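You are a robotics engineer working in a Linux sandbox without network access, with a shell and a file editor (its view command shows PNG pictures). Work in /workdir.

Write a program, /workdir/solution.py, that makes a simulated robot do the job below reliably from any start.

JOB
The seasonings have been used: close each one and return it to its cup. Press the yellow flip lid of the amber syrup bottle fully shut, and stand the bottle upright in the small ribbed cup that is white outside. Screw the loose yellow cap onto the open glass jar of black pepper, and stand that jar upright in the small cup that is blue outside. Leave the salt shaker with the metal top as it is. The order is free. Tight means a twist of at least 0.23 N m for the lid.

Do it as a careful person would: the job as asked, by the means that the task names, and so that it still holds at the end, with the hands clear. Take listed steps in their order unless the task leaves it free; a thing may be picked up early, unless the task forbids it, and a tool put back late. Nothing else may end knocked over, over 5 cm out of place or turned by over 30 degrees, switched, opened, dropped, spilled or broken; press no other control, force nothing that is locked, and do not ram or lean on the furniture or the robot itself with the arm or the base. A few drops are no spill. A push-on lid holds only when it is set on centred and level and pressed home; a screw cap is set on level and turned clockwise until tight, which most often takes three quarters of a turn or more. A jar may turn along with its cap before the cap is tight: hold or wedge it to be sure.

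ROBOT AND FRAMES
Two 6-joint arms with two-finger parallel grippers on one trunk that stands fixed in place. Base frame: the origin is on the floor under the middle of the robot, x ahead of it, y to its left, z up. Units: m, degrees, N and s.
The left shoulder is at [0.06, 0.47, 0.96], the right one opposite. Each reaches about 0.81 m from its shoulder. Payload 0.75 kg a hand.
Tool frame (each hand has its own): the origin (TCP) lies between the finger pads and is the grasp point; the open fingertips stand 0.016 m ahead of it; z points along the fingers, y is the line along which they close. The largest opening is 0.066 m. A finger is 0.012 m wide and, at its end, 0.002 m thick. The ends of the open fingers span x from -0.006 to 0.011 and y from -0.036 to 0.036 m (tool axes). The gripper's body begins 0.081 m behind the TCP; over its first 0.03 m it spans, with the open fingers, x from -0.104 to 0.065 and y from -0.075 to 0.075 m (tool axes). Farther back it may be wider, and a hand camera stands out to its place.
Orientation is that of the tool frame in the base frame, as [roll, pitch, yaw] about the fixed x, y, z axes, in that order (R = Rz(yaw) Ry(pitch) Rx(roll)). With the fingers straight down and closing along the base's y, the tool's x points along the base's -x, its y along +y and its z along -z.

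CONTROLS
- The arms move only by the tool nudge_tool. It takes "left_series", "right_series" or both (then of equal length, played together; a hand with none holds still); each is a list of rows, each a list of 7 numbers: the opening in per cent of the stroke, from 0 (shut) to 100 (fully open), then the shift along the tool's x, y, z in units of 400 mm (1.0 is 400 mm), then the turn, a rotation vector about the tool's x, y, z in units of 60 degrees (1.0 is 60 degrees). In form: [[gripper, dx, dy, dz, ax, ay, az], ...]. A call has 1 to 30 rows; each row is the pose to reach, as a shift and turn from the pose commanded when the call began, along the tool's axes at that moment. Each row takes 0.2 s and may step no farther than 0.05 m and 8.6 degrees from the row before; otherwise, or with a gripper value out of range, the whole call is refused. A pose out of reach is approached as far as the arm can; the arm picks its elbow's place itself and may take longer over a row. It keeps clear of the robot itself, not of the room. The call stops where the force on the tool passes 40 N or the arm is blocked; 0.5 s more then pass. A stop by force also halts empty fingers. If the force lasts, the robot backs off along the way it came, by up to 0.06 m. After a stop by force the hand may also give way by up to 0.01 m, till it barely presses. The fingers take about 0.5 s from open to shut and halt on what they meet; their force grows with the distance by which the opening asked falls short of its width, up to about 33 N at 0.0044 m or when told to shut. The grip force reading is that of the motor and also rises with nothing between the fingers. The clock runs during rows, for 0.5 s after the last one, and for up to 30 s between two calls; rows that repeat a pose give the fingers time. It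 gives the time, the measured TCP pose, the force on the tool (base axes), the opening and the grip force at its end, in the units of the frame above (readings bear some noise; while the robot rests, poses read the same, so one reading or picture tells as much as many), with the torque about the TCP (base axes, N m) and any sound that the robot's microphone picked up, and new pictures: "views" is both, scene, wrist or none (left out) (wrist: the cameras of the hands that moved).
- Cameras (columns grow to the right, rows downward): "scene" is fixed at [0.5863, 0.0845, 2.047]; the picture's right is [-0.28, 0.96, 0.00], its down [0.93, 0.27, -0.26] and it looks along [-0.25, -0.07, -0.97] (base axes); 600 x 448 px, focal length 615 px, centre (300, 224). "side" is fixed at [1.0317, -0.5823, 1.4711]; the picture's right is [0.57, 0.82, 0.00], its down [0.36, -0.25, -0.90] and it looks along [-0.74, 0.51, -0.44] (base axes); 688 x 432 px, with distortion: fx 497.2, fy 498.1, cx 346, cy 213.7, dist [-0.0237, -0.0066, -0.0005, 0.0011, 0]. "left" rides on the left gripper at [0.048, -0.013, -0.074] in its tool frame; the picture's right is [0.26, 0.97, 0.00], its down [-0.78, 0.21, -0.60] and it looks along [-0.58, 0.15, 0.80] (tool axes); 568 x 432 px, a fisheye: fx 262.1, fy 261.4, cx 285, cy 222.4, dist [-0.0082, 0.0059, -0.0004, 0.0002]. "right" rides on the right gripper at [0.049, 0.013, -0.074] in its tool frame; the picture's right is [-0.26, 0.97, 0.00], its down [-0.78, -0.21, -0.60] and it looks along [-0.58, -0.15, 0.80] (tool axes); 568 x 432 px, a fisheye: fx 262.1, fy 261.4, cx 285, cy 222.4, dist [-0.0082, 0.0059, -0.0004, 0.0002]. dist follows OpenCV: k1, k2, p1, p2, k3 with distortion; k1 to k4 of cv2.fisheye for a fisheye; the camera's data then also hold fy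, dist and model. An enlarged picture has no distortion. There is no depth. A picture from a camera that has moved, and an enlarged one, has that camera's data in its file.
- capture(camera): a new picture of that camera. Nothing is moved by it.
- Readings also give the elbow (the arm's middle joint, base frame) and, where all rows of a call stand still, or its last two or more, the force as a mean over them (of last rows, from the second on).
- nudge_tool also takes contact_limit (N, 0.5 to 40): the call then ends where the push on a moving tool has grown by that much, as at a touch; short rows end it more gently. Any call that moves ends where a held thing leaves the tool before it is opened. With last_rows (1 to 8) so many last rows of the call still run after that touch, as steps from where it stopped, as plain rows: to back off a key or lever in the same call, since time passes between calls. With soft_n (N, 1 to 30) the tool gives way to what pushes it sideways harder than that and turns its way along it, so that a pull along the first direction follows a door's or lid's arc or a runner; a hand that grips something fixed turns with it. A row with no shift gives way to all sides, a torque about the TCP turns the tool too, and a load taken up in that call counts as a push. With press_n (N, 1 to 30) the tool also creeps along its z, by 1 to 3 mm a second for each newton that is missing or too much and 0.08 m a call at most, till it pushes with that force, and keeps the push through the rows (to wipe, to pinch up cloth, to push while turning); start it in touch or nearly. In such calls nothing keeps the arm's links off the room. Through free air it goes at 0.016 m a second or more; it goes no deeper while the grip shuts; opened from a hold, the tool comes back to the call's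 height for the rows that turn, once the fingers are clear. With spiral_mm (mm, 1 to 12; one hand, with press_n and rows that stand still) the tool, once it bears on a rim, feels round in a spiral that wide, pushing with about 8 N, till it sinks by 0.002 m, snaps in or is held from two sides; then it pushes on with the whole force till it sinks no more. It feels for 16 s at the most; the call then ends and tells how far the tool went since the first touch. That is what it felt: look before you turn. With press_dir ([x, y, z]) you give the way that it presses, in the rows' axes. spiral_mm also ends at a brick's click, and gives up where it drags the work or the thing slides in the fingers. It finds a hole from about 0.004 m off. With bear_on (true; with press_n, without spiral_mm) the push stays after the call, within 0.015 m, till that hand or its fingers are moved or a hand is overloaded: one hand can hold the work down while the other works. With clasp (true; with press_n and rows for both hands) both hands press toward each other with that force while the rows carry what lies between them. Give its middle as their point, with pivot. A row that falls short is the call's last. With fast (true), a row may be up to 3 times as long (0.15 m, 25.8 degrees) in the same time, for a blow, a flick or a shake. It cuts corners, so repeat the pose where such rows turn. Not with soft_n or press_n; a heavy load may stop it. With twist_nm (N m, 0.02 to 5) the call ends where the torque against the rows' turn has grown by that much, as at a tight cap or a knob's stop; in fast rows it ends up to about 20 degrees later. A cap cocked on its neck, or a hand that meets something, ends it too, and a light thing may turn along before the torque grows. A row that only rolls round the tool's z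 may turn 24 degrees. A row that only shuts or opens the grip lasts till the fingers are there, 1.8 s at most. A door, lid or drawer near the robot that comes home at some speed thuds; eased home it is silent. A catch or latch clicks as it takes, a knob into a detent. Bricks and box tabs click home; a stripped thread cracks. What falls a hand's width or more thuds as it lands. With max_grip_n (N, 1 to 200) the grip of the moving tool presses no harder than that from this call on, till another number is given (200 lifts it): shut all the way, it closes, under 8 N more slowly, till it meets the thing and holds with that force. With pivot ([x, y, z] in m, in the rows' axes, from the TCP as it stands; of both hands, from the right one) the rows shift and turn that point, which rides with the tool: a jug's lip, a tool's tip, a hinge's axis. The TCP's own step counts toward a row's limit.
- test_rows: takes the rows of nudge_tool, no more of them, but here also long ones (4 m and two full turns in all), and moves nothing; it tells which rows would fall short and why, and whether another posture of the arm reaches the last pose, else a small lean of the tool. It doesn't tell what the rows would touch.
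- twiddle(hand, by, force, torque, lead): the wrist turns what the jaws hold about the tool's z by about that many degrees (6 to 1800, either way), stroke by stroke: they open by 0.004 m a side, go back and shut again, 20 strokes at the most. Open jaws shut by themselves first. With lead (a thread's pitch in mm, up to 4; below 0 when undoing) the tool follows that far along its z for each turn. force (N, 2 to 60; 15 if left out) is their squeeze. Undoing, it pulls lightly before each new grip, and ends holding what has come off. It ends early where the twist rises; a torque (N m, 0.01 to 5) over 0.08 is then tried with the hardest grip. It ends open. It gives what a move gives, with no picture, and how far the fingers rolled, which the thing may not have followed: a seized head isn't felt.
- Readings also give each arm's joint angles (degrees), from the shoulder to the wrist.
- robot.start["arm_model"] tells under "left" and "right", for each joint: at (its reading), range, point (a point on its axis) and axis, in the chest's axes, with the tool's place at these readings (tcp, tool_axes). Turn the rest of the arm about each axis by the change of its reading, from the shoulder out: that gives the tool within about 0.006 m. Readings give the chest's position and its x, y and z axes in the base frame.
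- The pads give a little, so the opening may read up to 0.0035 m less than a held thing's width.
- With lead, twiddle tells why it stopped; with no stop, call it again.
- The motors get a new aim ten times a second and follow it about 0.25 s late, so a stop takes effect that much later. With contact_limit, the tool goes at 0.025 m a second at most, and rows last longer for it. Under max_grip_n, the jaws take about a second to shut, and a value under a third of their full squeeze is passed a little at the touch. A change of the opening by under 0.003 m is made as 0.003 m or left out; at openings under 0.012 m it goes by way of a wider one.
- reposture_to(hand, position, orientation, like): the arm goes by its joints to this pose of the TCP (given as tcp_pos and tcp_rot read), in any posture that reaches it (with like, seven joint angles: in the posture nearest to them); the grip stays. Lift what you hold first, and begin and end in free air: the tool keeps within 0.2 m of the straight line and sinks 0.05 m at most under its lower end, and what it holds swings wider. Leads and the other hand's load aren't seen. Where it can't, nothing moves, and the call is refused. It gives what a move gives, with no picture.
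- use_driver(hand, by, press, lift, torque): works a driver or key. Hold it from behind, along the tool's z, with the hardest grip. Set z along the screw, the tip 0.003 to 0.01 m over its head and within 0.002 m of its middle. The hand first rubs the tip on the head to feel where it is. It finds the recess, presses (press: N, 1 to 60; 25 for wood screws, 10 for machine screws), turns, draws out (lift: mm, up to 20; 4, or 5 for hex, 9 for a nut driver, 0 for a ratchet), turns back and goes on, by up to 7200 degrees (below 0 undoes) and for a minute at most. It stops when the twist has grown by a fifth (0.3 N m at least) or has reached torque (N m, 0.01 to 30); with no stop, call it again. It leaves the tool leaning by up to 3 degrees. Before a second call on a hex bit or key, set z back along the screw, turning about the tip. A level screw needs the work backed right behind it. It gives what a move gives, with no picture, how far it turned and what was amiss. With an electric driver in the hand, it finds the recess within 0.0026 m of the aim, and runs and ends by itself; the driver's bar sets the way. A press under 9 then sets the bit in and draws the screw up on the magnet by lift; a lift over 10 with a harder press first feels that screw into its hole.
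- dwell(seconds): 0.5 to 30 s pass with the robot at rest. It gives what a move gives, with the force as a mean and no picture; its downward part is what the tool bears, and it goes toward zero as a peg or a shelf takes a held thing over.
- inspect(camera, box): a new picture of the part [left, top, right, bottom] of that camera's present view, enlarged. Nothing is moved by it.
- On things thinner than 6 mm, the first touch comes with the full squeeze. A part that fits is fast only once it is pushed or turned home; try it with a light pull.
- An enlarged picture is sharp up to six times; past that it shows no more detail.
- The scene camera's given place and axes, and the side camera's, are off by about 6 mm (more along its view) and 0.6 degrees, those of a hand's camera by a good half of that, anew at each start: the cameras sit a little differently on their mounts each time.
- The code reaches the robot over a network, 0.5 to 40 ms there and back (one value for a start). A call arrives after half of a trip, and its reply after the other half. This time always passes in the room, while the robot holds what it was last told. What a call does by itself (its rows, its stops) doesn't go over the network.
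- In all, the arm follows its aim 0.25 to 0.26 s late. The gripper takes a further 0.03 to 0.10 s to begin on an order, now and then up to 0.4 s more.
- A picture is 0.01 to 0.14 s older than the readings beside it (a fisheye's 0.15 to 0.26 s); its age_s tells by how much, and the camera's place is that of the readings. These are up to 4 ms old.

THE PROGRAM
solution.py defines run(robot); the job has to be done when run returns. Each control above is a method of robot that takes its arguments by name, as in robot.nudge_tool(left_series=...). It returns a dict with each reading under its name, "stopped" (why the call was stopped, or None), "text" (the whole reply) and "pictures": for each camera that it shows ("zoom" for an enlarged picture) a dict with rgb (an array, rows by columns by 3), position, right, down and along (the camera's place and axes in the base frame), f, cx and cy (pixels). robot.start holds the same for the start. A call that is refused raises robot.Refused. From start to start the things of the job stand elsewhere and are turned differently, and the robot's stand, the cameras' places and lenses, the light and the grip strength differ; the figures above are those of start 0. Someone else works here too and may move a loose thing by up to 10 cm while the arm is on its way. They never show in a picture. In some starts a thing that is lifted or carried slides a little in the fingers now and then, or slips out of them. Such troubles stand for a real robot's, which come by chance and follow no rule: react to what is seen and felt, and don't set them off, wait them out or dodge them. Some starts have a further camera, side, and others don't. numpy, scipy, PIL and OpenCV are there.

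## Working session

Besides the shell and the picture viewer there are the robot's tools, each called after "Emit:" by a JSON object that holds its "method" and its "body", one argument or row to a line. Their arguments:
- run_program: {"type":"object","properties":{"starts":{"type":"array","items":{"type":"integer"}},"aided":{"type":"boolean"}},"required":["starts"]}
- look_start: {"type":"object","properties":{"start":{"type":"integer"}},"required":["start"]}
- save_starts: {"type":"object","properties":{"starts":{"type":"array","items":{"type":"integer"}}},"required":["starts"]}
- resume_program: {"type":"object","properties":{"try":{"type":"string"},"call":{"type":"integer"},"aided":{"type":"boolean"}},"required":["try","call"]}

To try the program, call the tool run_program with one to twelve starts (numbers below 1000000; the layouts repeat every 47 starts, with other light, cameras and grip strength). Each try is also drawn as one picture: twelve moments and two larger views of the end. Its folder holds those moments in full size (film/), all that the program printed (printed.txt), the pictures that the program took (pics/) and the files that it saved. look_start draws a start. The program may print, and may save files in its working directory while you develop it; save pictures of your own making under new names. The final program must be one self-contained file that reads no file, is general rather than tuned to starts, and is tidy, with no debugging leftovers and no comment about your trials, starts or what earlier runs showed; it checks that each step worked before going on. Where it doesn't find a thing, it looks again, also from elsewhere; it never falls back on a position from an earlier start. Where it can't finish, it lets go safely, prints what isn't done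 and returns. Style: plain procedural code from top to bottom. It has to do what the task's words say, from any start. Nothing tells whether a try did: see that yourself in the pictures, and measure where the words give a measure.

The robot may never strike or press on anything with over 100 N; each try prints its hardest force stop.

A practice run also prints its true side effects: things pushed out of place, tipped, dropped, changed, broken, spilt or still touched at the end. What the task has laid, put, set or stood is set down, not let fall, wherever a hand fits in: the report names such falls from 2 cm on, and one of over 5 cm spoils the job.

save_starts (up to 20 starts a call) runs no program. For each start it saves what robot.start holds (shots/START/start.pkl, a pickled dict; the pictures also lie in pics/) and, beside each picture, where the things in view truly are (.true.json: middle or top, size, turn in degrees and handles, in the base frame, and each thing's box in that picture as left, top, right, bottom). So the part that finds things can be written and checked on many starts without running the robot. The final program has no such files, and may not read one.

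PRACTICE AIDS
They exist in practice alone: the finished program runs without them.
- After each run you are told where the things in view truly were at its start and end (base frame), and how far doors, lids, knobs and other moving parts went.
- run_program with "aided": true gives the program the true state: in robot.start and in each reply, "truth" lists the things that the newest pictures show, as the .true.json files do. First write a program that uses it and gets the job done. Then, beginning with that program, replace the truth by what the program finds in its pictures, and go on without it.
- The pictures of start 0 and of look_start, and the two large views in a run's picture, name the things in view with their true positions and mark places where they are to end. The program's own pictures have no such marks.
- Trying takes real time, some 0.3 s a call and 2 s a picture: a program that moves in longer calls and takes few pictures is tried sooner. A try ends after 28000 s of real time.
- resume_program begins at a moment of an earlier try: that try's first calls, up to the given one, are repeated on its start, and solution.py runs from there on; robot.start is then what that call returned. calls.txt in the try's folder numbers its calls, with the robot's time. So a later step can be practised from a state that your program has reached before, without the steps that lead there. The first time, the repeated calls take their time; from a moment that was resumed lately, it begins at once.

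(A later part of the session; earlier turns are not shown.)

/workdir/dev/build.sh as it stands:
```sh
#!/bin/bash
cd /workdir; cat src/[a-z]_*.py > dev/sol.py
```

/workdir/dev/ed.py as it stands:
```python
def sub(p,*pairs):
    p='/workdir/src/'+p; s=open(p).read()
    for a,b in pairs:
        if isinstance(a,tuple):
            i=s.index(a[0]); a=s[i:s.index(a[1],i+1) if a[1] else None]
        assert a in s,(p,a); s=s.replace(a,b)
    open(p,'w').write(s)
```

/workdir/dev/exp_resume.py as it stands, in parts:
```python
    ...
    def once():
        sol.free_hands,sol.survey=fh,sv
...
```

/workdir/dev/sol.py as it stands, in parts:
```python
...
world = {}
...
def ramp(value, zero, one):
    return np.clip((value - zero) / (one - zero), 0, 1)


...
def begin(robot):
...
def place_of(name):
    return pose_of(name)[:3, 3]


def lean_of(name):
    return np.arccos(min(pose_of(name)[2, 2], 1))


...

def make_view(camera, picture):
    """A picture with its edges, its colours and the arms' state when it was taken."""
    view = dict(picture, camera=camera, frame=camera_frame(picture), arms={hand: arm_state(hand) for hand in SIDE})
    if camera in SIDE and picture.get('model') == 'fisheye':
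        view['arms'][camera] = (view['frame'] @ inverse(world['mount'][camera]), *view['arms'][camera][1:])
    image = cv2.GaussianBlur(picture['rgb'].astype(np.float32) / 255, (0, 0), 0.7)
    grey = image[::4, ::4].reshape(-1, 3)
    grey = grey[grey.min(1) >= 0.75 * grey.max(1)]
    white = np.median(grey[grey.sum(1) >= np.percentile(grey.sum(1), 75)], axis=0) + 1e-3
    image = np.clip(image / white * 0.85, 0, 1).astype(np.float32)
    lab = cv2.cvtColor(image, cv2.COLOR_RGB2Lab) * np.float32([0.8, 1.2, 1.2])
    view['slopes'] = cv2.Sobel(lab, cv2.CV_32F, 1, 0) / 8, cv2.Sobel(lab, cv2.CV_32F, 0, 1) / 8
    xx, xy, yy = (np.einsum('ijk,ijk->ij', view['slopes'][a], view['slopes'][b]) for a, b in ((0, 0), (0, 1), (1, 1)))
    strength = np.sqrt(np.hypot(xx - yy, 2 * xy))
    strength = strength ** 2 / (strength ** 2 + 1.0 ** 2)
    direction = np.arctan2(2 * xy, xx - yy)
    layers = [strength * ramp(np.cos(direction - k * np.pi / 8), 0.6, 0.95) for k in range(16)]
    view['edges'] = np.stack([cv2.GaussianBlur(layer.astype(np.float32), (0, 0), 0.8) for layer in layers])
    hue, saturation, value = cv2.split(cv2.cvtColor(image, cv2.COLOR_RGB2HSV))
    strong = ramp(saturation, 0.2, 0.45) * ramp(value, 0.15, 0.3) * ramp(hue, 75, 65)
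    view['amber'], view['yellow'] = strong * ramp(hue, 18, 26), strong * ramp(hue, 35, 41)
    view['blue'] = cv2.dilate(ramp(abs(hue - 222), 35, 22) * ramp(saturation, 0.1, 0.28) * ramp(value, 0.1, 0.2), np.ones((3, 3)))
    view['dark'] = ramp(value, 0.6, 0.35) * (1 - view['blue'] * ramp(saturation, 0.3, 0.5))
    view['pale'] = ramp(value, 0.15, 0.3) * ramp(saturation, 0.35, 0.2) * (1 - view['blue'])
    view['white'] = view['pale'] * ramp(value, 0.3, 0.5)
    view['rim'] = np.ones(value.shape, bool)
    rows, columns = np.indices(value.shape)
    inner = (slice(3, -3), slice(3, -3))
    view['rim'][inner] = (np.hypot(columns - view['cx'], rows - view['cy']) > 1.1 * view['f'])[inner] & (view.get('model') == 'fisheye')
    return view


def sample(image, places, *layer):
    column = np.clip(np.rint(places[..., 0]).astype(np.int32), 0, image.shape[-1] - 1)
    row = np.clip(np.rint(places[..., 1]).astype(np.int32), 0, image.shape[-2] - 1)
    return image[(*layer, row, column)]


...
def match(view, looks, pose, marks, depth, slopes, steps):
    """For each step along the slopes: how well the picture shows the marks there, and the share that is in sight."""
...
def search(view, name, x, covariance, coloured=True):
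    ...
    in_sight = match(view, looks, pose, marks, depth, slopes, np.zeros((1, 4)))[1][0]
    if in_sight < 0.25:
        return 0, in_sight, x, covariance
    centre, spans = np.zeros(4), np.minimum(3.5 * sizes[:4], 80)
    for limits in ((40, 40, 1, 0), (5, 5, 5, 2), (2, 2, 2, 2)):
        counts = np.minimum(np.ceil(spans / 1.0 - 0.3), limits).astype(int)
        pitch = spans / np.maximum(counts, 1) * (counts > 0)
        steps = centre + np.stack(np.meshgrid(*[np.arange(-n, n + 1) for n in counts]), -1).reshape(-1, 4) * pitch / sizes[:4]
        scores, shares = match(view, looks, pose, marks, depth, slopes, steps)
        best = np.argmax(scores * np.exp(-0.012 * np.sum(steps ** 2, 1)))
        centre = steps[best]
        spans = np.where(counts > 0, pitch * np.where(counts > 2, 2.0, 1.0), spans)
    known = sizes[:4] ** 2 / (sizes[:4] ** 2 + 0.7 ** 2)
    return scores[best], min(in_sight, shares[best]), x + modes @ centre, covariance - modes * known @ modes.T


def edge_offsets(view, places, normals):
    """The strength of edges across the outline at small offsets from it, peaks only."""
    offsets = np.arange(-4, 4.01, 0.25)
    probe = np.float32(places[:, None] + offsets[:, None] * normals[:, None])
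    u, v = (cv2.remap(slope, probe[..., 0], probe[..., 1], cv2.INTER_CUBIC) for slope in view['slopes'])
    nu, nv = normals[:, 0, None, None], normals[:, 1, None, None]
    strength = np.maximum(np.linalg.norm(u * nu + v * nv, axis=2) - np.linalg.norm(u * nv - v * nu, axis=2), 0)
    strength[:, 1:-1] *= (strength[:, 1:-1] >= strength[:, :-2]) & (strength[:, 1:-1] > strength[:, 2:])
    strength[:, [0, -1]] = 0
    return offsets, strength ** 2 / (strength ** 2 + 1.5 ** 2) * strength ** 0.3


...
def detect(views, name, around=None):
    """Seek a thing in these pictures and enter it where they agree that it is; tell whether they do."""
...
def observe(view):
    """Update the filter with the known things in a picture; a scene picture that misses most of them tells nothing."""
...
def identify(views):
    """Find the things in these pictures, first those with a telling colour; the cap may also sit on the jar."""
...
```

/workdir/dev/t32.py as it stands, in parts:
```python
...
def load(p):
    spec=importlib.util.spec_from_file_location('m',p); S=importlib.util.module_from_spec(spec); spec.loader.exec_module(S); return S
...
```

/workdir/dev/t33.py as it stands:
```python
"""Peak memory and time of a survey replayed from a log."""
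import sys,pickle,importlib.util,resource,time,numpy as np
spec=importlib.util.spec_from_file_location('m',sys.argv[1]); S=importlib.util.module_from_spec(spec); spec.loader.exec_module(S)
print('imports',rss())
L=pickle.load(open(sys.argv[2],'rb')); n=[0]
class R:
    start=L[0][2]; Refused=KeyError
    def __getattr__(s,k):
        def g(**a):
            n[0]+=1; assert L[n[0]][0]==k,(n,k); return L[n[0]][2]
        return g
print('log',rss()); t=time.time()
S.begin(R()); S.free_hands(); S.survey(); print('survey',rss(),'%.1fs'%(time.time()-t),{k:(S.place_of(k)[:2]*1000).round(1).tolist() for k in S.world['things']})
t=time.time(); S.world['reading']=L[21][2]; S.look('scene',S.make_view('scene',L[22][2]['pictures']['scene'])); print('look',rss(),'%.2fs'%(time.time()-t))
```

```bash
cd /workdir; cat src/f_carry.py
```

```text
# ---------------------------------------------------------------- picking and placing

# The height at which each thing is gripped, its width there, and how far the hand backs off to be clear of it.
GRIPS = {'bottle': (0.159, 0.039, 0.055), 'jar': (0.059, 0.042, 0.055), 'cap': (0.012, 0.038, 0.038)}
# How far each thing may hang askew between the pads (degrees).
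ASKEW = {'bottle': 5, 'jar': 1, 'cap': 0.5}
# The heights at which the pads may come to hold a thing that slides in them.
HOLDS = {'bottle': (0.159, 0.168), 'jar': (0.059, 0.069, 0.079, 0.089, 0.099), 'cap': (0.012,)}
# How high things are carried above the counter, and how high above its floor they come over a cup.
LOW, OVER = 0.02, 0.066
# A place that both hands reach well.
MIDDLE = np.array([0.42, 0, COUNTER])


def backed(pose, distance):
    return pose @ frame((0, 0, -distance))


def back_off(hand, name):
    set_grip(hand, STROKE)
    settle(hand, backed(pose_of(hand), GRIPS[name][2]), 0.008)


def grip_pose(name, place, heading, tilt):
    """The pose of a hand that grips a thing which stands at this place."""
    return hand_pose(place + GRIPS[name][0] * UP, heading, tilt) @ frame(-PAD * (name != 'cap', 1, 1))


def room_for(hand, *names):
    """The surroundings of an empty, open hand that is to work on these things."""
    spare = [rider for name in names for rider in riders(name)]
    return dict(surroundings(hand, spare, alone=True), opening=STROKE, load=(), elbow=(85 if 'bottle' in names else 65) * DEG)


def stance(hand, name, place, tilt, height, around):
    """The cost and heading of the best way to grip a thing at a place, to lift it and to back off from it."""
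    best = np.inf, 0
    for swing in sorted(np.arange(-90, 91, 15) * DEG, key=abs):
        if abs(swing) < best[0]:
            heading = bearing(hand, place) + swing
            pose = grip_pose(name, place, heading, tilt)
            best = min(best, (strain(hand, [pose, backed(pose, GRIPS[name][2]), shifted(pose, height * UP)], around) + abs(swing), heading))
    return best


def carrying(name, start, goal, height):
    """The ways of carrying a thing from place to place: their cost, the hand, its tilt and its heading at the pick."""
    options = []
    for hand in SIDE:
        around = room_for(hand, name)
        for tilt in np.arange(0, 51 if name == 'cap' else 91, 10) * DEG:
            cost, heading = stance(hand, name, start, tilt, LOW, around)
            if cost < np.inf:
                cost += stance(hand, name, goal, tilt, height, around)[0] + abs(tilt - (name != 'cap') * 30 * DEG)
                options.append((cost, hand, tilt, heading))
    return options


def aim_at(name, heading, tilt):
    """The pose of a hand that grips a thing as it now stands or lies."""
    return grip_pose(name, apply(pose_of(name), GRIPS[name][0] * UP) - GRIPS[name][0] * UP, heading, tilt)


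def reach_round(hand, name, heading, tilt):
    """Bring the open fingers round a thing, guided by the hand's camera."""
    planned = pose_of(name)
    draw_near(hand, backed(aim_at(name, heading, tilt), GRIPS[name][2]), name)
    for back, within in ((0.025, 0.004), (0, 0.002)):
        confirm(hand, name, planned)
        settle(hand, backed(aim_at(name, heading, tilt), back), within)
    confirm(hand, name, planned)


def clamp(hand, name):
    set_grip(hand, 0, rest=6, bearing_down=0.5)
    if abs(width_of(hand) - GRIPS[name][1]) > 0.006:
        world['lost'].add(name)
        back_off(hand, name)
        raise Trouble(f'the fingers did not get the {name}')


def grasp(hand, name, heading, tilt):
    """Grip a thing and note how it sits in the fingers: still on its floor, but squared up between the pads."""
    reach_round(hand, name, heading, tilt)
    clamp(hand, name)
    standing = pose_of(name)
    put_thing(name, inverse(pose_of(hand)) @ standing, spread(0.002, 4), hand)
    ahead = unit(np.cross(pose_of(hand)[:3, 1], UP))
    constrain(lambda x: np.array([pose_of(name, x)[:3, 2] @ ahead, pose_of(name, x)[2, 3] - standing[2, 3]]), (0.2 * DEG, 0.0003))
    square_hold(hand, name)


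def square_hold(hand, name):
    """Tell the filter that a held thing lies midway between the fingers and square to them."""
    def off_centre(x):
        held = inverse(pose_of(hand, x)) @ pose_of(name, x)
        return np.array([apply(held, GRIPS[name][0] * UP)[1], held[1, 2]])
    constrain(off_centre, (0.0003, ASKEW[name] * DEG))


def standing_pose(hand, name, place, heading):
    """The pose of a hand in which what it holds stands upright at a place."""
    held = inverse(pose_of(hand)) @ pose_of(name)
    up = held[:3, 2]
    left = unit((0, 1, 0) - up * up[1])
    rotation = turn(2, heading) @ np.array([np.cross(left, up), left, up])
    return frame(place - rotation @ held[:3, 3], rotation)


def holds(hand):
    return 0.025 < width_of(hand) < 0.05


def hold_of(hand, name):
    """The pose of a held thing as seen from the pads."""
    return inverse(pose_of(hand) @ frame(PAD)) @ pose_of(name)


def shift_hold(hand, name, height, swing=0):
    """Take a held thing to have slid until the pads are at this height on it, and to have swung about them."""
    held = hold_of(hand, name)
    held = frame(PAD, turn(1, swing)) @ held @ frame((inverse(held)[2, 3] - height) * UP)
    world['things'][name] = {'base': held @ inverse(twist(world['x'][BLOCK[name]])), 'parent': hand}


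def loosen_hold(hand, name, slide, swing):
    """Allow for a held thing's having slid between the pads and swung about them."""
    held, askew = hold_of(hand, name), min(swing, ASKEW[name] / 2)
    doubts = np.diag(spread(slide, (askew, swing, askew)))
    modes = np.array([untwist(inverse(held) @ twist(0.001 * doubt) @ held) for doubt in doubts]) / 0.001
    world['P'][BLOCK[name], BLOCK[name]] += modes.T @ modes
    square_hold(hand, name)


def guess_hold(hand, name, views, swings):
    """Take the guess at a thing's slide and swing that these pictures bear out best; tell whether it has kept its place."""
    thing, x, covariance, outcomes = world['things'][name], world['x'], world['P'], []
    height, parts = inverse(hold_of(hand, name))[2, 3], sorted(set(riders(name)) - {'lid'})
    guesses = [(height, 0, (0.001, ASKEW[name] / 5), 0), (height, 0, (0.005, 3), 0.08)]
    for height, swing, doubt, handicap in guesses + [(height, swing, (0.004, 5), 0.12) for height in HOLDS[name] for swing in swings]:
        world['things'][name], world['x'], world['P'] = thing, x.copy(), covariance.copy()
        shift_hold(hand, name, height, swing * DEG)
        loosen_hold(hand, name, *doubt)
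        prior = world['x'].copy(), world['P'].copy()
        for view in views:
            found, _, start = track(take_up(view), parts)
            refine(view, list(found), start)
        total = sum(search(view, part, world['x'], world['P'] / 10)[0] - handicap for view in views for part in parts)
        if handicap:
            prior[0][BLOCK[name]] = world['x'][BLOCK[name]]
        outcomes.append((total, handicap, world['things'][name], *prior))
    total, handicap, world['things'][name], world['x'], world['P'] = max(outcomes, key=lambda outcome: outcome[0])
    return not handicap and total > sum(CONVINCING[part] for part in parts)


def study_hold(hand, name, swings=(-15, 0, 15)):
    """Find out how a thing sits in the fingers with the other hand's camera as well; give what both cameras show."""
    views = [side_view(OTHER[hand], place_of(name)), shoot(hand)]
    loosen_hold(hand, name, 0.006, 8)
    observe(views[0])
    guess_hold(hand, name, views, swings)
    return {**look(OTHER[hand], views[0]), **look(hand, views[1])}


def measure_hold(hand, name):
    """Measure how a thing sits in the fingers, where it may have slid or swung; give what the pictures show."""
    view = shoot(hand)
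    return look(hand, view) if guess_hold(hand, name, [view], (0,)) else study_hold(hand, name)


def check_hold(hand, name):
    """Make sure that a thing is still seen in the fingers; if it is not, reckon with its having slid all the way."""
    found = measure_hold(hand, name) if holds(hand) else {}
    if name not in found:
        shift_hold(hand, name, HOLDS[name][-1])
        raise Trouble(f'the {name} has slipped')
    return found


def lift(hand, name, level):
    """Bring a held thing to this level, and do so again if it is seen to have slid."""
    for _ in range(3):
        settle(hand, shifted(pose_of(hand), (level - place_of(name)[2]) * UP), 0.003)
        check_hold(hand, name)
        if place_of(name)[2] > level - 0.008:
            break


def pick(name, options):
    """Pick a thing up in the best of these ways; give the hand."""
    hand, tilt, heading = cheapest(options, f'neither hand can carry the {name}')
    travel(OTHER[hand], HOME)
    grasp(hand, name, heading, tilt)
    loosen(hand + ' joints', np.full(6, 0.15 * DEG))
    loosen(name, spread(0.0005, ASKEW[name] / 3))
    lift(hand, name, place_of(name)[2] + LOW)
    look('scene')
    return hand


def leaving(hand, name, place, height, *spare):
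    """The cost and heading of the best way to stand a held thing at a place."""
    held = hold_of(hand, name)
    tilt, slid = np.arctan2(-held[0, 2], -held[2, 2]), inverse(held)[2, 3] - GRIPS[name][0]
    return stance(hand, name, place + slid * UP, tilt, height, room_for(hand, name, *spare))


def hover(hand, name, place, height, *spare, share=1):
    """Bring a held thing upright to this height above a place; give the hand's heading."""
    heading, = cheapest([leaving(hand, name, place, height, *spare)], f'the {name} cannot be brought to its place')
    travel(hand, standing_pose(hand, name, place + height * UP, heading), 0.02, share)
    return heading


def release(hand, name, floor):
    """Open the fingers and back off from a thing that stands at this height; it counts as lost until it is seen there."""
    world['lost'].add(name)
    pose = pose_of(name)
    stand(name, frame((*pose[:2, 3], floor), turn(2, np.arctan2(pose[1, 0], pose[0, 0]))), 0.004)
    back_off(hand, name)


def sink(hand, name, level):
    """Let a held thing sink until something bears it; tell whether it got down to this level."""
    for force in (3, 3, 3, 4, 5, 6):
        height = place_of(name)[2]
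        press(hand, force)
        if height - place_of(name)[2] < 0.001 and -0.005 < height - level < 0.003:
            break
    return place_of(name)[2] < level + 0.007


def lower(hand, name, place, heading):
    glide(hand, standing_pose(hand, name, place + 0.005 * UP, heading), step=0.004)
    return sink(hand, name, place[2])


def free_places(name, gap, near=MIDDLE):
    """Places on the counter where a thing would stand this far from all others, the nearest to a point first."""
    x, y, radius, _ = cylinders(None, riders(name)).T
    places = [np.array([ahead, aside, COUNTER]) for ahead in np.arange(world['edge'] + 0.04, 0.62, 0.02)
              for aside in np.arange(-0.44, 0.45, 0.02)]
    places.sort(key=lambda place: apart(place, near))
    return [place for place in places if np.min(np.hypot(x - place[0], y - place[1]) - radius) > BULK[name][0][0] + gap]


def set_down(hand, name, place):
    """Stand a held thing on the counter."""
    heading = hover(hand, name, place, LOW)
    measure_hold(hand, name)
    look('scene')
    if not any(np.linalg.norm(free - place) < 0.015 for free in free_places(name, 0.01)):
        raise Trouble(f'the place for the {name} is taken')
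    settle(hand, standing_pose(hand, name, place + 0.015 * UP, heading), 0.004)
    if not lower(hand, name, place, heading):
        raise Trouble(f'the {name} does not come to stand')
    release(hand, name, COUNTER)
    confirm(hand, name, pose_of(name))


def move_to(name, places):
    """Carry a thing to the first of these places that a hand can take it to; tell whether there is one."""
    for place in places:
        options = carrying(name, place_of(name), place, LOW)
        if least_cost(options) < np.inf:
            hand = pick(name, options)
            set_down(hand, name, place)
            travel(hand, HOME)
            return True
    return False


def approach(hand, name, goal):
    """Carry a held thing low over the counter, where it cannot fall far, and raise it only next to its goal."""
    for place in free_places(name, 0.02, goal + 0.03 * unit((place_of(name) - goal) * (1, 1, 0)))[:30]:
        if leaving(hand, name, place, goal[2] - COUNTER)[0] < 3:
            hover(hand, name, place, LOW)
            check_hold(hand, name)
            look('scene')
            return lift(hand, name, goal[2])


def floor_of(cup):
    return place_of(cup) + CUP_FLOOR * UP


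def in_cup(name):
    return CUP_OF[name] in world['things'] and apart(place_of(name), place_of(CUP_OF[name])) < 0.03


def nearest_place(hand, name):
    """The nearest free place at which a hand can well stand what it holds."""
    for place in free_places(name, 0.04, pose_of(hand)[:3, 3]):
        if leaving(hand, name, place, LOW)[0] < 3:
            return place
    raise Trouble(f'there is no place for the {name}')


def grasp_fallen(name):
    """Grip a fallen thing by its top and raise it a little; give the hand, its tilt, and whether the hold is fit to stand it up."""
    top = 'cap' if name == 'jar' and 'cap on' in world['done'] else name
    along, options = np.arctan2(pose_of(name)[1, 2], pose_of(name)[0, 2]), []
    for hand in SIDE:
        around = dict(room_for(hand, name), opening=AJAR, elbow=60 * DEG)
        for upright in range(30, 151, 10):
            for swing in (-15, 0, 15):
                heading, tilt, fit = along + swing * DEG, upright * DEG - lean_of(name), upright <= 100 and not swing
                pose = aim_at(top, heading, tilt)
                cost = strain(hand, [backed(pose, GRIPS[top][2]), pose, shifted(pose, LOW * UP)], around)
                options.append((cost + abs(upright - 70) / 60 + abs(swing) / 15 + 3 * (not fit), hand, heading, tilt, fit))
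    hand, heading, tilt, fit = cheapest(options, f'neither hand reaches the fallen {name}')
    set_grip(hand, AJAR)
    reach_round(hand, top, heading, tilt)
    clamp(hand, top)
    put_thing(name, inverse(pose_of(hand)) @ pose_of(name), spread(0.002, 2), hand)
    settle(hand, shifted(pose_of(hand), LOW * UP), 0.003)
    return hand, tilt, fit


def stand_up(name):
    """Bring a fallen thing near and stand it on the counter; if the hold is not fit for that, lay it down there."""
    hand, tilt, fit = grasp_fallen(name)
    here, around, options = pose_of(hand)[:3, 3], surroundings(hand, alone=True), []
    for place in free_places(name, 0.04, here):
        for swing in np.array([-45, 0, 45]) * DEG:
            poses = [hand_pose((*place[:2], here[2]), bearing(hand, place) + swing, each) for each in (tilt, 0)]
            cost = abs(swing) + 10 * apart(place, here)
            if cost < least_cost(options) and apply(poses[0], load_of(hand)[:, :3])[:, 0].min() > world['edge'] + 0.03:
                cost += strain(hand, poses[:2 - fit], around) + (leaving(hand, name, place, LOW)[0] if fit else 0)
                options.append((cost, place, poses[0]))
    place, pose = cheapest(options, f'there is no room to stand the {name} up')
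    travel(hand, pose, 0.01)
    if not fit:
        glide(hand, shifted(pose, -LOW * UP), step=0.004)
        release(hand, name, COUNTER)
        raise Trouble(f'the {name} needs another hold')
    hover(hand, name, place, 1.5 * LOW)
    study_hold(hand, name, range(-75, 16, 15))
    set_down(hand, name, place)
    travel(hand, HOME)


def need(*names):
    """Make sure that these things are known and upright."""
    look('scene')
    for name in names:
        if name not in world['things']:
            raise Trouble(f'the {name} cannot be found')
        if name in CUP_OF and lean_of(name) > 10 * DEG:
            stand_up(name)


def lower_into_cup(hand, name, cup):
    """Centre a held thing over its cup and lower it; tell whether it got down."""
    planned = place_of(cup)
    hover(hand, name, floor_of(cup), OVER, share=0.5)
    lift(hand, name, floor_of(cup)[2] + OVER)
    heading = hover(hand, name, floor_of(cup), OVER)
    for _ in range(3):
        seen = {**check_hold(hand, name), **look('scene')}
        if cup not in seen and cup not in look(OTHER[hand], side_view(OTHER[hand], planned)):
            raise Trouble(f'the {cup} is not where it was')
        if apart(place_of(cup), planned) > 0.015:
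            return False
        if place_of(name)[2] < floor_of(cup)[2] + 0.058 and apart(place_of(name), place_of(cup)) < 0.002:
            break
        settle(hand, standing_pose(hand, name, floor_of(cup) + 0.052 * UP, heading), 0.0015)
    if lower(hand, name, floor_of(cup), heading):
        return True
    lift(hand, name, floor_of(cup)[2] + OVER)
    loosen(cup, spread((0.005, 0.005, 0), 0))
    study_hold(hand, name)
    return False


def stow(name):
    """Stand a thing in its cup, by way of the middle of the counter if neither hand reaches both well."""
    cup = CUP_OF[name]
    need(name, cup)
    if in_cup(name):
        return
    direct = least_cost(carrying(name, place_of(name), floor_of(cup), OVER))
    move_to(name, (place for place in free_places(name, 0.04)[:12 * (direct > 3)]
                   if least_cost(carrying(name, place_of(name), place, LOW))
                   + least_cost(carrying(name, place, floor_of(cup), OVER)) + 1.5 < direct))
    hand = pick(name, carrying(name, place_of(name), floor_of(cup), OVER))
    approach(hand, name, floor_of(cup) + OVER * UP)
    if not any(lower_into_cup(hand, name, cup) for _ in range(4)):
        raise Trouble(f'the {name} does not go into its cup')
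    release(hand, name, floor_of(cup)[2])
    confirm(hand, name, pose_of(name))
    for each in (hand, OTHER[hand]):
        travel(each, HOME)
    look('scene')
    if not in_cup(name):
        raise Trouble(f'the {name} is not in its cup')
```

```bash
cd /workdir/dev; cat > /tmp/e.py <<'EOF'
from ed import sub
sub('b_vision.py',
('''def make_view(camera, picture):''','''def packed(shares):
    """A map of shares from 0 to 1 as bytes, so that many pictures can be kept at once."""
    return np.uint8(255 * shares + 0.5)


def make_view(camera, picture):'''),
('''    view['slopes'] = cv2.Sobel(lab, cv2.CV_32F, 1, 0) / 8, cv2.Sobel(lab, cv2.CV_32F, 0, 1) / 8
    xx, xy, yy = (np.einsum('ijk,ijk->ij', view['slopes'][a], view['slopes'][b]) for a, b in ((0, 0), (0, 1), (1, 1)))
''','''    slopes = cv2.Sobel(lab, cv2.CV_32F, 1, 0) / 8, cv2.Sobel(lab, cv2.CV_32F, 0, 1) / 8
    view['slopes'] = [np.int16(np.rint(255 * slope)) for slope in slopes]
    xx, xy, yy = (np.einsum('ijk,ijk->ij', slopes[a], slopes[b]) for a, b in ((0, 0), (0, 1), (1, 1)))
'''),
('''    layers = [strength * ramp(np.cos(direction - k * np.pi / 8), 0.6, 0.95) for k in range(16)]
    view['edges'] = np.stack([cv2.GaussianBlur(layer.astype(np.float32), (0, 0), 0.8) for layer in layers])
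''','''    layers = (strength * ramp(np.cos(direction - k * np.pi / 8), 0.6, 0.95) for k in range(16))
    view['edges'] = np.stack([packed(cv2.GaussianBlur(layer.astype(np.float32), (0, 0), 0.8)) for layer in layers])
'''),
('''    view['rim'] = np.ones(value.shape, bool)
''','''    view.update({colour: packed(view[colour]) for colour in ('amber', 'yellow', 'blue', 'dark', 'pale', 'white')})
    view['rim'] = np.ones(value.shape, bool)
'''),
('''    return image[(*layer, row, column)]
''','''    values = image[(*layer, row, column)]
    return values / np.float32(255) if image.dtype == np.uint8 else values
'''),
('''        scores, shares = match(view, looks, pose, marks, depth, slopes, steps)
        best = np.argmax(scores * np.exp''','''        batches = np.array_split(steps, 1 + len(steps) // 1000)
        scores, shares = np.hstack([match(view, looks, pose, marks, depth, slopes, batch) for batch in batches])
        best = np.argmax(scores * np.exp'''),
('''cv2.INTER_CUBIC) for slope in view['slopes'])''','''cv2.INTER_CUBIC) / 255 for slope in view['slopes'])'''),
)
EOF
PYTHONPATH=. python /tmp/e.py; bash build.sh; cd ..; grep -n "view\['\(edges\|slopes\|yellow\|amber\|blue\|dark\|pale\|white\)'\]\|view\[colour\]" dev/sol.py; ls /tmp/l259.pkl; python dev/t33.py dev/sol.py /tmp/l259.pkl
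```

```text
350:    view['slopes'] = [np.int16(np.rint(255 * slope)) for slope in slopes]
356:    view['edges'] = np.stack([packed(cv2.GaussianBlur(layer.astype(np.float32), (0, 0), 0.8)) for layer in layers])
359:    view['amber'], view['yellow'] = strong * ramp(hue, 18, 26), strong * ramp(hue, 35, 41)
360:    view['blue'] = cv2.dilate(ramp(abs(hue - 222), 35, 22) * ramp(saturation, 0.1, 0.28) * ramp(value, 0.1, 0.2), np.ones((3, 3)))
361:    view['dark'] = ramp(value, 0.6, 0.35) * (1 - view['blue'] * ramp(saturation, 0.3, 0.5))
362:    view['pale'] = ramp(value, 0.15, 0.3) * ramp(saturation, 0.35, 0.2) * (1 - view['blue'])
363:    view['white'] = view['pale'] * ramp(value, 0.3, 0.5)
364:    view.update({colour: packed(view[colour]) for colour in ('amber', 'yellow', 'blue', 'dark', 'pale', 'white')})
510:    score = (sample(view['edges'], moved, layer) * seen) @ weights / (seen @ weights + 1e-9) * ramp(seen.mean(1), 0, 0.4)
515:        score = score * ramp(((sample(view[colour], moved) * free).sum(1) + (low + high) / 2) / (free.sum(1) + 1), low, high)
555:    u, v = (cv2.remap(slope, probe[..., 0], probe[..., 1], cv2.INTER_CUBIC) / 255 for slope in view['slopes'])
637:    shown = cv2.blur(sample(view['yellow'], places) * (sample(depth, places) > np.linalg.norm(points, axis=2)), (5, 5))
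1162:        scores = (sample(view['edges'], places, layer) * seen).sum(1) / np.maximum(seen.sum(1), 1)
/tmp/l259.pkl
imports [78, 78]
log [87, 87]
survey [194, 177] 35.3s {'bottle': [485.9, -40.0], 'cap': [614.0, 242.0], 'blue cup': [438.5, 384.4], 'lid': [481.8, -21.8], 'white cup': [610.8, -155.5], 'jar': [497.0, 34.8], 'shaker': [617.2, -350.0]}
look [194, 177] 0.27s
```

```bash
cd /workdir; ls runs | tail -30; ls runs/057_start259 | head -30; cat dev/t32.py | head -60; cat dev/exp_full.py; cat dev/stub.py
```

```text
055_start241
055_start242
055_start243
055_start244
055_start245
055_start246
056_start239
056_start247
056_start248
056_start249
056_start250
056_start251
056_start252
056_start253
056_start254
056_start255
056_start256
056_start257
057_start118
057_start250
057_start258
057_start259
057_start260
057_start261
057_start262
057_start263
057_start264
057_start265
057_start266
057_start267
calls.txt
cp_bottle_38.pkl
cp_cap_165.pkl
cp_capon_85.pkl
cp_jar_205.pkl
cp_lid_21.pkl
film
film.png
log.pkl
log.txt
o_005_scene.jpg
o_007_left.jpg
o_009_left.jpg
o_011_left.jpg
o_015_right.jpg
o_017_right.jpg
o_019_right.jpg
o_022_scene.jpg
o_024_scene.jpg
o_025_left.jpg
o_027_left.jpg
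o_031_left.jpg
o_038_left.jpg
o_039_scene.jpg
o_043_scene.jpg
o_044_right.jpg
o_046_right.jpg
o_048_right.jpg
o_050_right.jpg
o_057_left.jpg
"""Vote margins of a survey's detection: the true candidate against the best false one."""
import sys,glob,pickle,importlib.util,numpy as np,copy
def load(p):
    spec=importlib.util.spec_from_file_location('m',p); S=importlib.util.module_from_spec(spec); spec.loader.exec_module(S); return S
mods=[load('/workdir/dev/sol_055.py'),load('/workdir/dev/sol.py')]
LAY=pickle.load(open('/workdir/dev/layouts.pkl','rb'))
name=sys.argv[1]
for d in sys.argv[2:]:
    s=int(d.split('start')[1]); T=LAY[s%47][1]
    c=sorted(glob.glob(d+'/cp_lid_*'),key=lambda f:int(f.split('_')[-1][:-4]))
    if not c or name not in T: print(s,'skip'); continue
    n,w,_=pickle.load(open(c[0],'rb')); L,_=pickle.load(open(d+'/log.pkl','rb')); L=L[:n+1]; out=[]
    S=mods[0]; S.world.update({'lost':set(),**copy.deepcopy(w)}); views=[]
    for k,a,r in L:
        if 'left_tcp_pos' in r: S.world['reading']=r
        if k=='capture' and a['camera']!='scene': views.append(S.make_view(a['camera'],r['pictures'][a['camera']]))
    S.world['things'].pop('shaker',None); S.world['things'].pop(name,None)
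    for v in views: S.observe(v)
    base=S.world.copy()
    for S in mods[(name!='shaker'):]:
        S.world.update(copy.deepcopy(base)); W=S.world; res=[]
        for pose in [p for v in views for p in S.candidates(v,name,None)]:
            S.stand(name,pose); vs=sum(S.vote(name,*S.search(v,name,W['x'],W['P'])[:2]) for v in views)
            res.append((vs,np.linalg.norm((pose-T[name])[:2,3]),pose[:2,3])); del W['things'][name]
        good=max([r[0] for r in res if r[1]<0.045],default=-9); bad=max([r for r in res if r[1]>=0.045],default=(-9,0,np.zeros(2)),key=lambda r:r[0])
        out.append('true %.2f false %.2f @%.2f,%.2f'%(good,bad[0],*bad[2]))
    print(s,s%47,' || '.join(out),flush=True)
import harness,sol
def f(robot): sol.run(robot)
import sys
sys.path.insert(0,'/workdir/dev')
def run(robot):
    import harness, exp
    harness.go(robot,exp.f)
```

```bash
cd /workdir; python - <<'EOF'
import pickle,numpy as np
LAY=pickle.load(open('dev/layouts.pkl','rb'))
T=LAY[259%47][1]
print({k:(v[:2,3]*1000).round(1).tolist() for k,v in T.items()})
EOF
cat dev/replay.py dev/rep.py | head -80; cat dev/harness.py
```

```text
{'bottle': [483.0, -41.0], 'jar': [494.0, 33.0], 'blue cup': [435.0, 381.0], 'shaker': [611.0, -350.0], 'cap': [611.0, 240.0]}
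"""Replays a logged run with its own code and dumps the state at every hold or lid measurement."""
import sys,pickle,importlib.util,os
def replay(d):
    spec=importlib.util.spec_from_file_location('old',d+'/sol.py'); S=importlib.util.module_from_spec(spec); spec.loader.exec_module(S)
    L,_=pickle.load(open(d+'/log.pkl','rb')); n=[0]
    class R:
        start=L[0][2]; Refused=KeyError
        def __getattr__(s,k):
            def g(**a):
                n[0]+=1; assert L[n[0]][0]==k,(n,k); return L[n[0]][2]
            return g
    def hook(name):
        f=getattr(S,name)
        def g(*a):
            pickle.dump((a,{k:v for k,v in S.world.items() if k!='robot'},L[n[0]+1][2]),open('/tmp/holds/%s_%s_%03d.pkl'%(name,os.path.basename(d),n[0]+1),'wb')); return f(*a)
        setattr(S,name,g)
    hook('measure_hold'); hook('measure_lid'); S.print=lambda *a:None
    try: S.run(R())
    except AssertionError as e: print(d,'diverged',e)
for d in sys.argv[1:]: replay(d)
# offline replay of the survey pictures of a run
import sys,os,types
import harness,sol
from harness import *
for run in sys.argv[1:]:
    L,T=pickle.load(open(f'/workdir/runs/{run}/log.pkl','rb')); d=f'/tmp/{run}'; os.makedirs(d,exist_ok=True)
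    from off import shot_truth
    T={**shot_truth(int(run.split('start')[1])%47),**T}
    H.update(T=T,n=0,dir=d,f=open(d+'/log.txt','w'))
    r=L[0][2]; sol.begin(types.SimpleNamespace(start=r)); t=time.time()
    scene=sol.observe(sol.make_view('scene',r['pictures']['scene']))
    for n in ('cap','bottle','blue cup'): sol.detect([scene],n)
    views=[scene]
    for i,(k,a,r) in enumerate(L):
        H['n']=i
        if 'left_tcp_pos' in r: world['reading']=r
        if k=='capture' and len(views)<7: views.append(sol.make_view(a['camera'],r['pictures'][a['camera']]))
    sol.identify(views)
    print(run,sorted(set(PARTS)-set(world['things'])),errors(),'%.0fs'%(time.time()-t),flush=True)
"""Development wrapper: logs calls, draws overlays, keeps checkpoints."""
import sys,pickle,time,traceback,os,copy
sys.path.insert(0,'/workdir/dev')
import numpy as np,cv2
import sol
from sol import *
from off import draw,true_poses,NAMES
np.set_printoptions(precision=1,suppress=True,linewidth=220)
H={'n':0,'T':{},'log':[],'f':None,'pic':0}
def say(*a):
    print('[%d]'%H['n'],*a,file=H['f'],flush=True)
def fmt(v,k=1,p=1): return '('+' '.join('%.*f'%(p,a*k) for a in v)+')'
class Spy:
    def __init__(s,r): s._r=r; s.start=r.start; s.Refused=r.Refused
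    def __getattr__(s,k):
        f=getattr(s._r,k)
        def g(**a):
            r=f(**a); H['n']+=1
            if 'truth' in r: H['truth']=r['truth']; true_poses(r['truth'],H['T'])
            H['log'].append((k,a,{x:y for x,y in r.items() if x not in('truth',)}))
            if 'left_tcp_pos' in r:
                sol.world['reading']=r
                h=a.get('hand') or ('left' if 'left_series' in a else 'right')
                o=' '.join(f'{x}={y}' for x,y in a.items() if 'series' not in x and x not in('hand','press_dir'))
                P=sol.pose_of(h); head=r['text'].split('\n'); extra=[l for l in head if not l.startswith(('left','right','chest','time','taken'))]
                say(k[:5],h[0],len(a.get(h+'_series',[])),o or '',fmt(P[:3,3],1000),'F',fmt(r[h+'_ft_force'],1,0),'Mz',r[h+'_moment'][2],'j6 %d'%r[h+'_joint angles'][-1],'w%.1f'%(1000*r[h+'_gripper_width']),' | '.join(e for e in extra if not e.startswith('stopped:')).replace('the commanded pose is now the measured one','')[:300])
            return r
        return g
def errors(names=None):
    out=''
    for n in names or sol.world['things']:
        if n in H['T'] and not sol.world['things'][n]['parent']:
            e=(sol.place_of(n)-H['T'][n][:3,3])*1000; out+=' %s%s'%(n[:2],fmt(e[:2]))
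    return out
MID={'bottle':0.083,'jar':0.05,'cap':0.009}
def held_errors():
    if 'truth' not in H: return ''
    W=sol.world['things']; L=H['truth']['things'] if isinstance(H['truth'],dict) else H['truth']
    off=[(sol.place_of(n)-H['T'][n][:3,3])[:2] for n in W if n in H['T'] and not W[n]['parent']]
    off=np.r_[np.median(off,0),0] if off else np.zeros(3); out=''
    for t in L:
        n=NAMES.get(t['name'])
        if n in MID and n in W and 'centre' in t and (W[n]['parent'] or t.get('tilt',0)>1):
            P=sol.pose_of(n); out+=' HELD %s%s tilt %.0f/%d'%(n,fmt(apply(P,MID[n]*UP)-t['centre']-off,1000,0),np.arccos(min(1,P[2,2]))/DEG,t.get('tilt',0))
    return out
_observe=sol.observe; _detect=sol.detect; _make=sol.make_view
def make_view(c,p):
    v=_make(c,p); v['n']=H['n']; return v
_search=sol.search; _track=sol.track; _stand=sol.stand; N=[]
def search(v,name,x,P,*a,**k):
    r=_search(v,name,x,P,*a,**k)
    if r[1]>0.25: N.append(f'{name} {r[0]:.2f}/{r[1]:.1f}')
    return r
def track(v,names):
    N.clear(); r=_track(v,names); v.setdefault('tries',[]).append((sum(r[0].values()),list(N))); return r
def stand(name,pose,*a):
    N.append(f'\n      ?{name}@{pose[0, 3]:.3f},{pose[1, 3]:.3f},{np.arccos(min(pose[2,2],1))/DEG:.0f}'); return _stand(name,pose,*a)
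sol.search=search; sol.track=track; sol.stand=stand
def observe(v):
    v['tries']=[]; _observe(v); notes=max(v['tries'],key=lambda t:t[0])[1]
    say('LOOK',v['n'],v['camera'],' '.join(notes).replace(' cup','').replace('0.','.'),'| err',errors(),held_errors())
    cv2.imwrite(H.get('dir','.')+'/o_%03d_%s.jpg'%(v['n'],v['camera']),draw(v,v['found']))
    return v
def detect(views,name,*a,**k):
    N.clear(); t=time.time(); r=_detect(views,name,*a,**k)
    say('DETECT',name,r,errors([name]) if r else '','%.1fs'%(time.time()-t),' '.join(N).replace(' '+name+' ',' ').replace('0.','.')); return r
sol.observe=observe; sol.detect=detect; sol.make_view=make_view
def checkpoint(tag):
    pickle.dump((H['n'],{k:v for k,v in sol.world.items() if k!='robot'},H['T']),open('cp_%s.pkl'%tag,'wb')); say('CHECKPOINT',tag)
def restore(robot,path):
    H['n'],w,H['T']=pickle.load(open(path,'rb')); sol.world.update({'lost':set(),**w},robot=robot,reading=robot.start)
def go(robot,f):
    __import__('shutil').copy('/workdir/dev/sol.py','sol.py'); H['f']=open('log.txt','w'); spy=Spy(robot); H['log'].append(('start',{},robot.start))
    if 'truth' in robot.start: true_poses(robot.start['truth'],H['T'])
    sol.print=lambda *a:(print(*a),say('PRINT',*a))
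    try: f(spy)
    except Exception: traceback.print_exc(limit=-3,file=sys.stdout); say(traceback.format_exc())
    pickle.dump((H['log'],H['T']),open('log.pkl','wb')); H['f'].close()
def offline(run,tag):
    """Load a checkpoint with the reading that went with it."""
    import types
    L,T=pickle.load(open(f'/workdir/runs/{run}/log.pkl','rb'))
    H['f']=sys.stdout; H['n'],w,H['T']=pickle.load(open(f'/workdir/runs/{run}/cp_{tag}.pkl','rb'))
    sol.world.update(w); return L

def tru(name):
    L=H['truth']['things'] if isinstance(H['truth'],dict) else H['truth']
    t=[t for t in L if NAMES.get(t['name'])==name and 'centre' in t]
    return (fmt(t[0]['centre'],1000,0)+' yaw %d tilt %d'%(t[0].get('yaw',0),t[0].get('tilt',0))) if t else '-'
def rep(*names):
    for n in names:
        P=sol.pose_of(n); say('  EST',n,fmt(apply(P,(0,0,{'bottle':0.083,'jar':0.05,'cap':0.009}.get(n,0.023))),1000),'up',fmt(P[:2,2],1/DEG),'TRUE',tru(n))

def traced(module,name):
    f=getattr(module,name)
    def g(*a,**k):
        say('>>',name,*[x if isinstance(x,str) else '%.0f'%(x/DEG) for x in a if isinstance(x,(str,float))]); r=f(*a,**k)
        if name in('measure_lid',): say('   =',r/DEG)
        return r
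    setattr(module,name,g)
for _n in ('survey','free_hands','grasp','hover','lower','release','set_down','measure_lid','park','reach_round','move_to','stand_up','side_view','study_hold'): traced(sol,_n)
def _step(name,f):
    def g():
        say('STEP',name); checkpoint('%s_%d'%(name.replace(' ',''),H['n'])); f()
    return g
sol.STEPS[:]=[(n,_step(n,f),a) for n,f,a in sol.STEPS]
```

```bash
cd /workdir; cat > dev/t35.py <<'EOF'
"""Survey errors of a version, replayed from logs (pictures only)."""
import sys,pickle,importlib.util,types,time,numpy as np
spec=importlib.util.spec_from_file_location('m',sys.argv[1]); S=importlib.util.module_from_spec(spec); spec.loader.exec_module(S)
LAY=pickle.load(open('/workdir/dev/layouts.pkl','rb'))
for d in sys.argv[2:]:
    s=int(d.split('start')[1]); T=LAY[s%47][1]; L,_=pickle.load(open(d+'/log.pkl','rb')); L=L[:26]
    S.world.clear(); S.begin(types.SimpleNamespace(start=L[0][2])); views=[]
    for k,a,r in L:
        if 'left_tcp_pos' in r: S.world['reading']=r
        if k=='capture' and len(views)<7:
            v=S.make_view(a['camera'],r['pictures'][a['camera']]); views.append(v)
            if len(views)==1:
                S.observe(v)
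                for n in ('bottle','cap','blue cup'): S.detect([v],n)
    S.identify(views)
    print(s,{k:((S.place_of(k)-T[k][:3,3])[:2]*1000).round().astype(int).tolist() for k in S.world['things'] if k in T},'missing',set(S.PARTS)-set(S.world['things']),'lid %.0f'%(S.lean_of('lid')/S.DEG),flush=True)
EOF
D="runs/057_start258 runs/057_start261 runs/057_start262 runs/057_start263 runs/057_start264 runs/057_start265 runs/057_start266 runs/057_start267 runs/057_start250"
cp dev/sol.py /tmp/sol_new.py
(OMP_NUM_THREADS=1 python dev/t35.py runs/057_start259/sol.py $D > /tmp/old.txt 2>&1 &) ; OMP_NUM_THREADS=1 python dev/t35.py /tmp/sol_new.py $D > /tmp/new.txt 2>&1; sleep 20; cat /tmp/old.txt; echo; cat /tmp/new.txt
```

```text
258 {'bottle': [6, -1], 'cap': [6, 0], 'blue cup': [7, 0], 'white cup': [6, -1], 'jar': [6, 0], 'shaker': [5, -1]} missing set() lid 78
261 {'bottle': [3, 6], 'cap': [1, 6], 'blue cup': [0, 7], 'white cup': [3, 5], 'jar': [1, 6], 'shaker': [5, 5]} missing set() lid 79
262 {'bottle': [1, -5], 'cap': [3, -5], 'blue cup': [4, -4], 'white cup': [0, -5], 'jar': [2, -4], 'shaker': [2, -7]} missing set() lid 77
263 {'bottle': [2, -6], 'cap': [4, -5], 'blue cup': [4, -4], 'white cup': [0, -4], 'jar': [3, -4], 'shaker': [2, -7]} missing set() lid 78
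264 {'bottle': [0, -1], 'cap': [0, 1], 'blue cup': [0, 2], 'white cup': [0, -1], 'jar': [0, 1], 'shaker': [3, -3]} missing set() lid 78
265 {'bottle': [6, 0], 'cap': [8, 2], 'blue cup': [8, 3], 'white cup': [6, 1], 'jar': [7, 1], 'shaker': [8, 0]} missing set() lid 77
266 {'bottle': [2, 0], 'cap': [3, 2], 'blue cup': [4, 2], 'white cup': [2, 0], 'jar': [1, 3], 'shaker': [1, -2]} missing set() lid 77
267 {'bottle': [0, 4], 'cap': [-1, 4], 'blue cup': [-2, 5], 'white cup': [0, 4], 'jar': [0, 4], 'shaker': [1, 4]} missing set() lid 78
250 {'bottle': [7, -6], 'cap': [7, -5], 'blue cup': [8, -5], 'white cup': [7, -5], 'jar': [7, -6], 'shaker': [9, -8]} missing set() lid 78

258 {'bottle': [6, -1], 'cap': [7, 0], 'blue cup': [7, 0], 'white cup': [6, -1], 'jar': [6, 0], 'shaker': [6, -1]} missing set() lid 79
261 {'bottle': [3, 6], 'cap': [0, 6], 'blue cup': [-1, 7], 'white cup': [3, 5], 'jar': [1, 6], 'shaker': [5, 5]} missing set() lid 79
262 {'bottle': [1, -5], 'cap': [2, -5], 'blue cup': [3, -5], 'white cup': [0, -5], 'jar': [2, -5], 'shaker': [1, -7]} missing set() lid 77
263 {'bottle': [2, -6], 'cap': [4, -5], 'blue cup': [4, -4], 'white cup': [0, -4], 'jar': [4, -4], 'shaker': [-1, -6]} missing set() lid 78
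264 {'bottle': [-1, -1], 'cap': [0, 1], 'blue cup': [0, 2], 'white cup': [0, -1], 'jar': [1, 1], 'shaker': [2, -3]} missing set() lid 78
265 {'bottle': [6, 0], 'cap': [7, 2], 'blue cup': [8, 3], 'white cup': [6, 1], 'jar': [7, 2], 'shaker': [8, -1]} missing set() lid 77
266 {'bottle': [2, 0], 'cap': [3, 1], 'blue cup': [4, 2], 'white cup': [2, 0], 'jar': [1, 3], 'shaker': [1, -2]} missing set() lid 77
267 {'bottle': [0, 4], 'cap': [-1, 5], 'blue cup': [-2, 5], 'white cup': [0, 4], 'jar': [0, 4], 'shaker': [1, 4]} missing set() lid 78
250 {'bottle': [7, -6], 'cap': [7, -5], 'blue cup': [7, -5], 'white cup': [7, -5], 'jar': [7, -6], 'shaker': [9, -8]} missing set() lid 78
```

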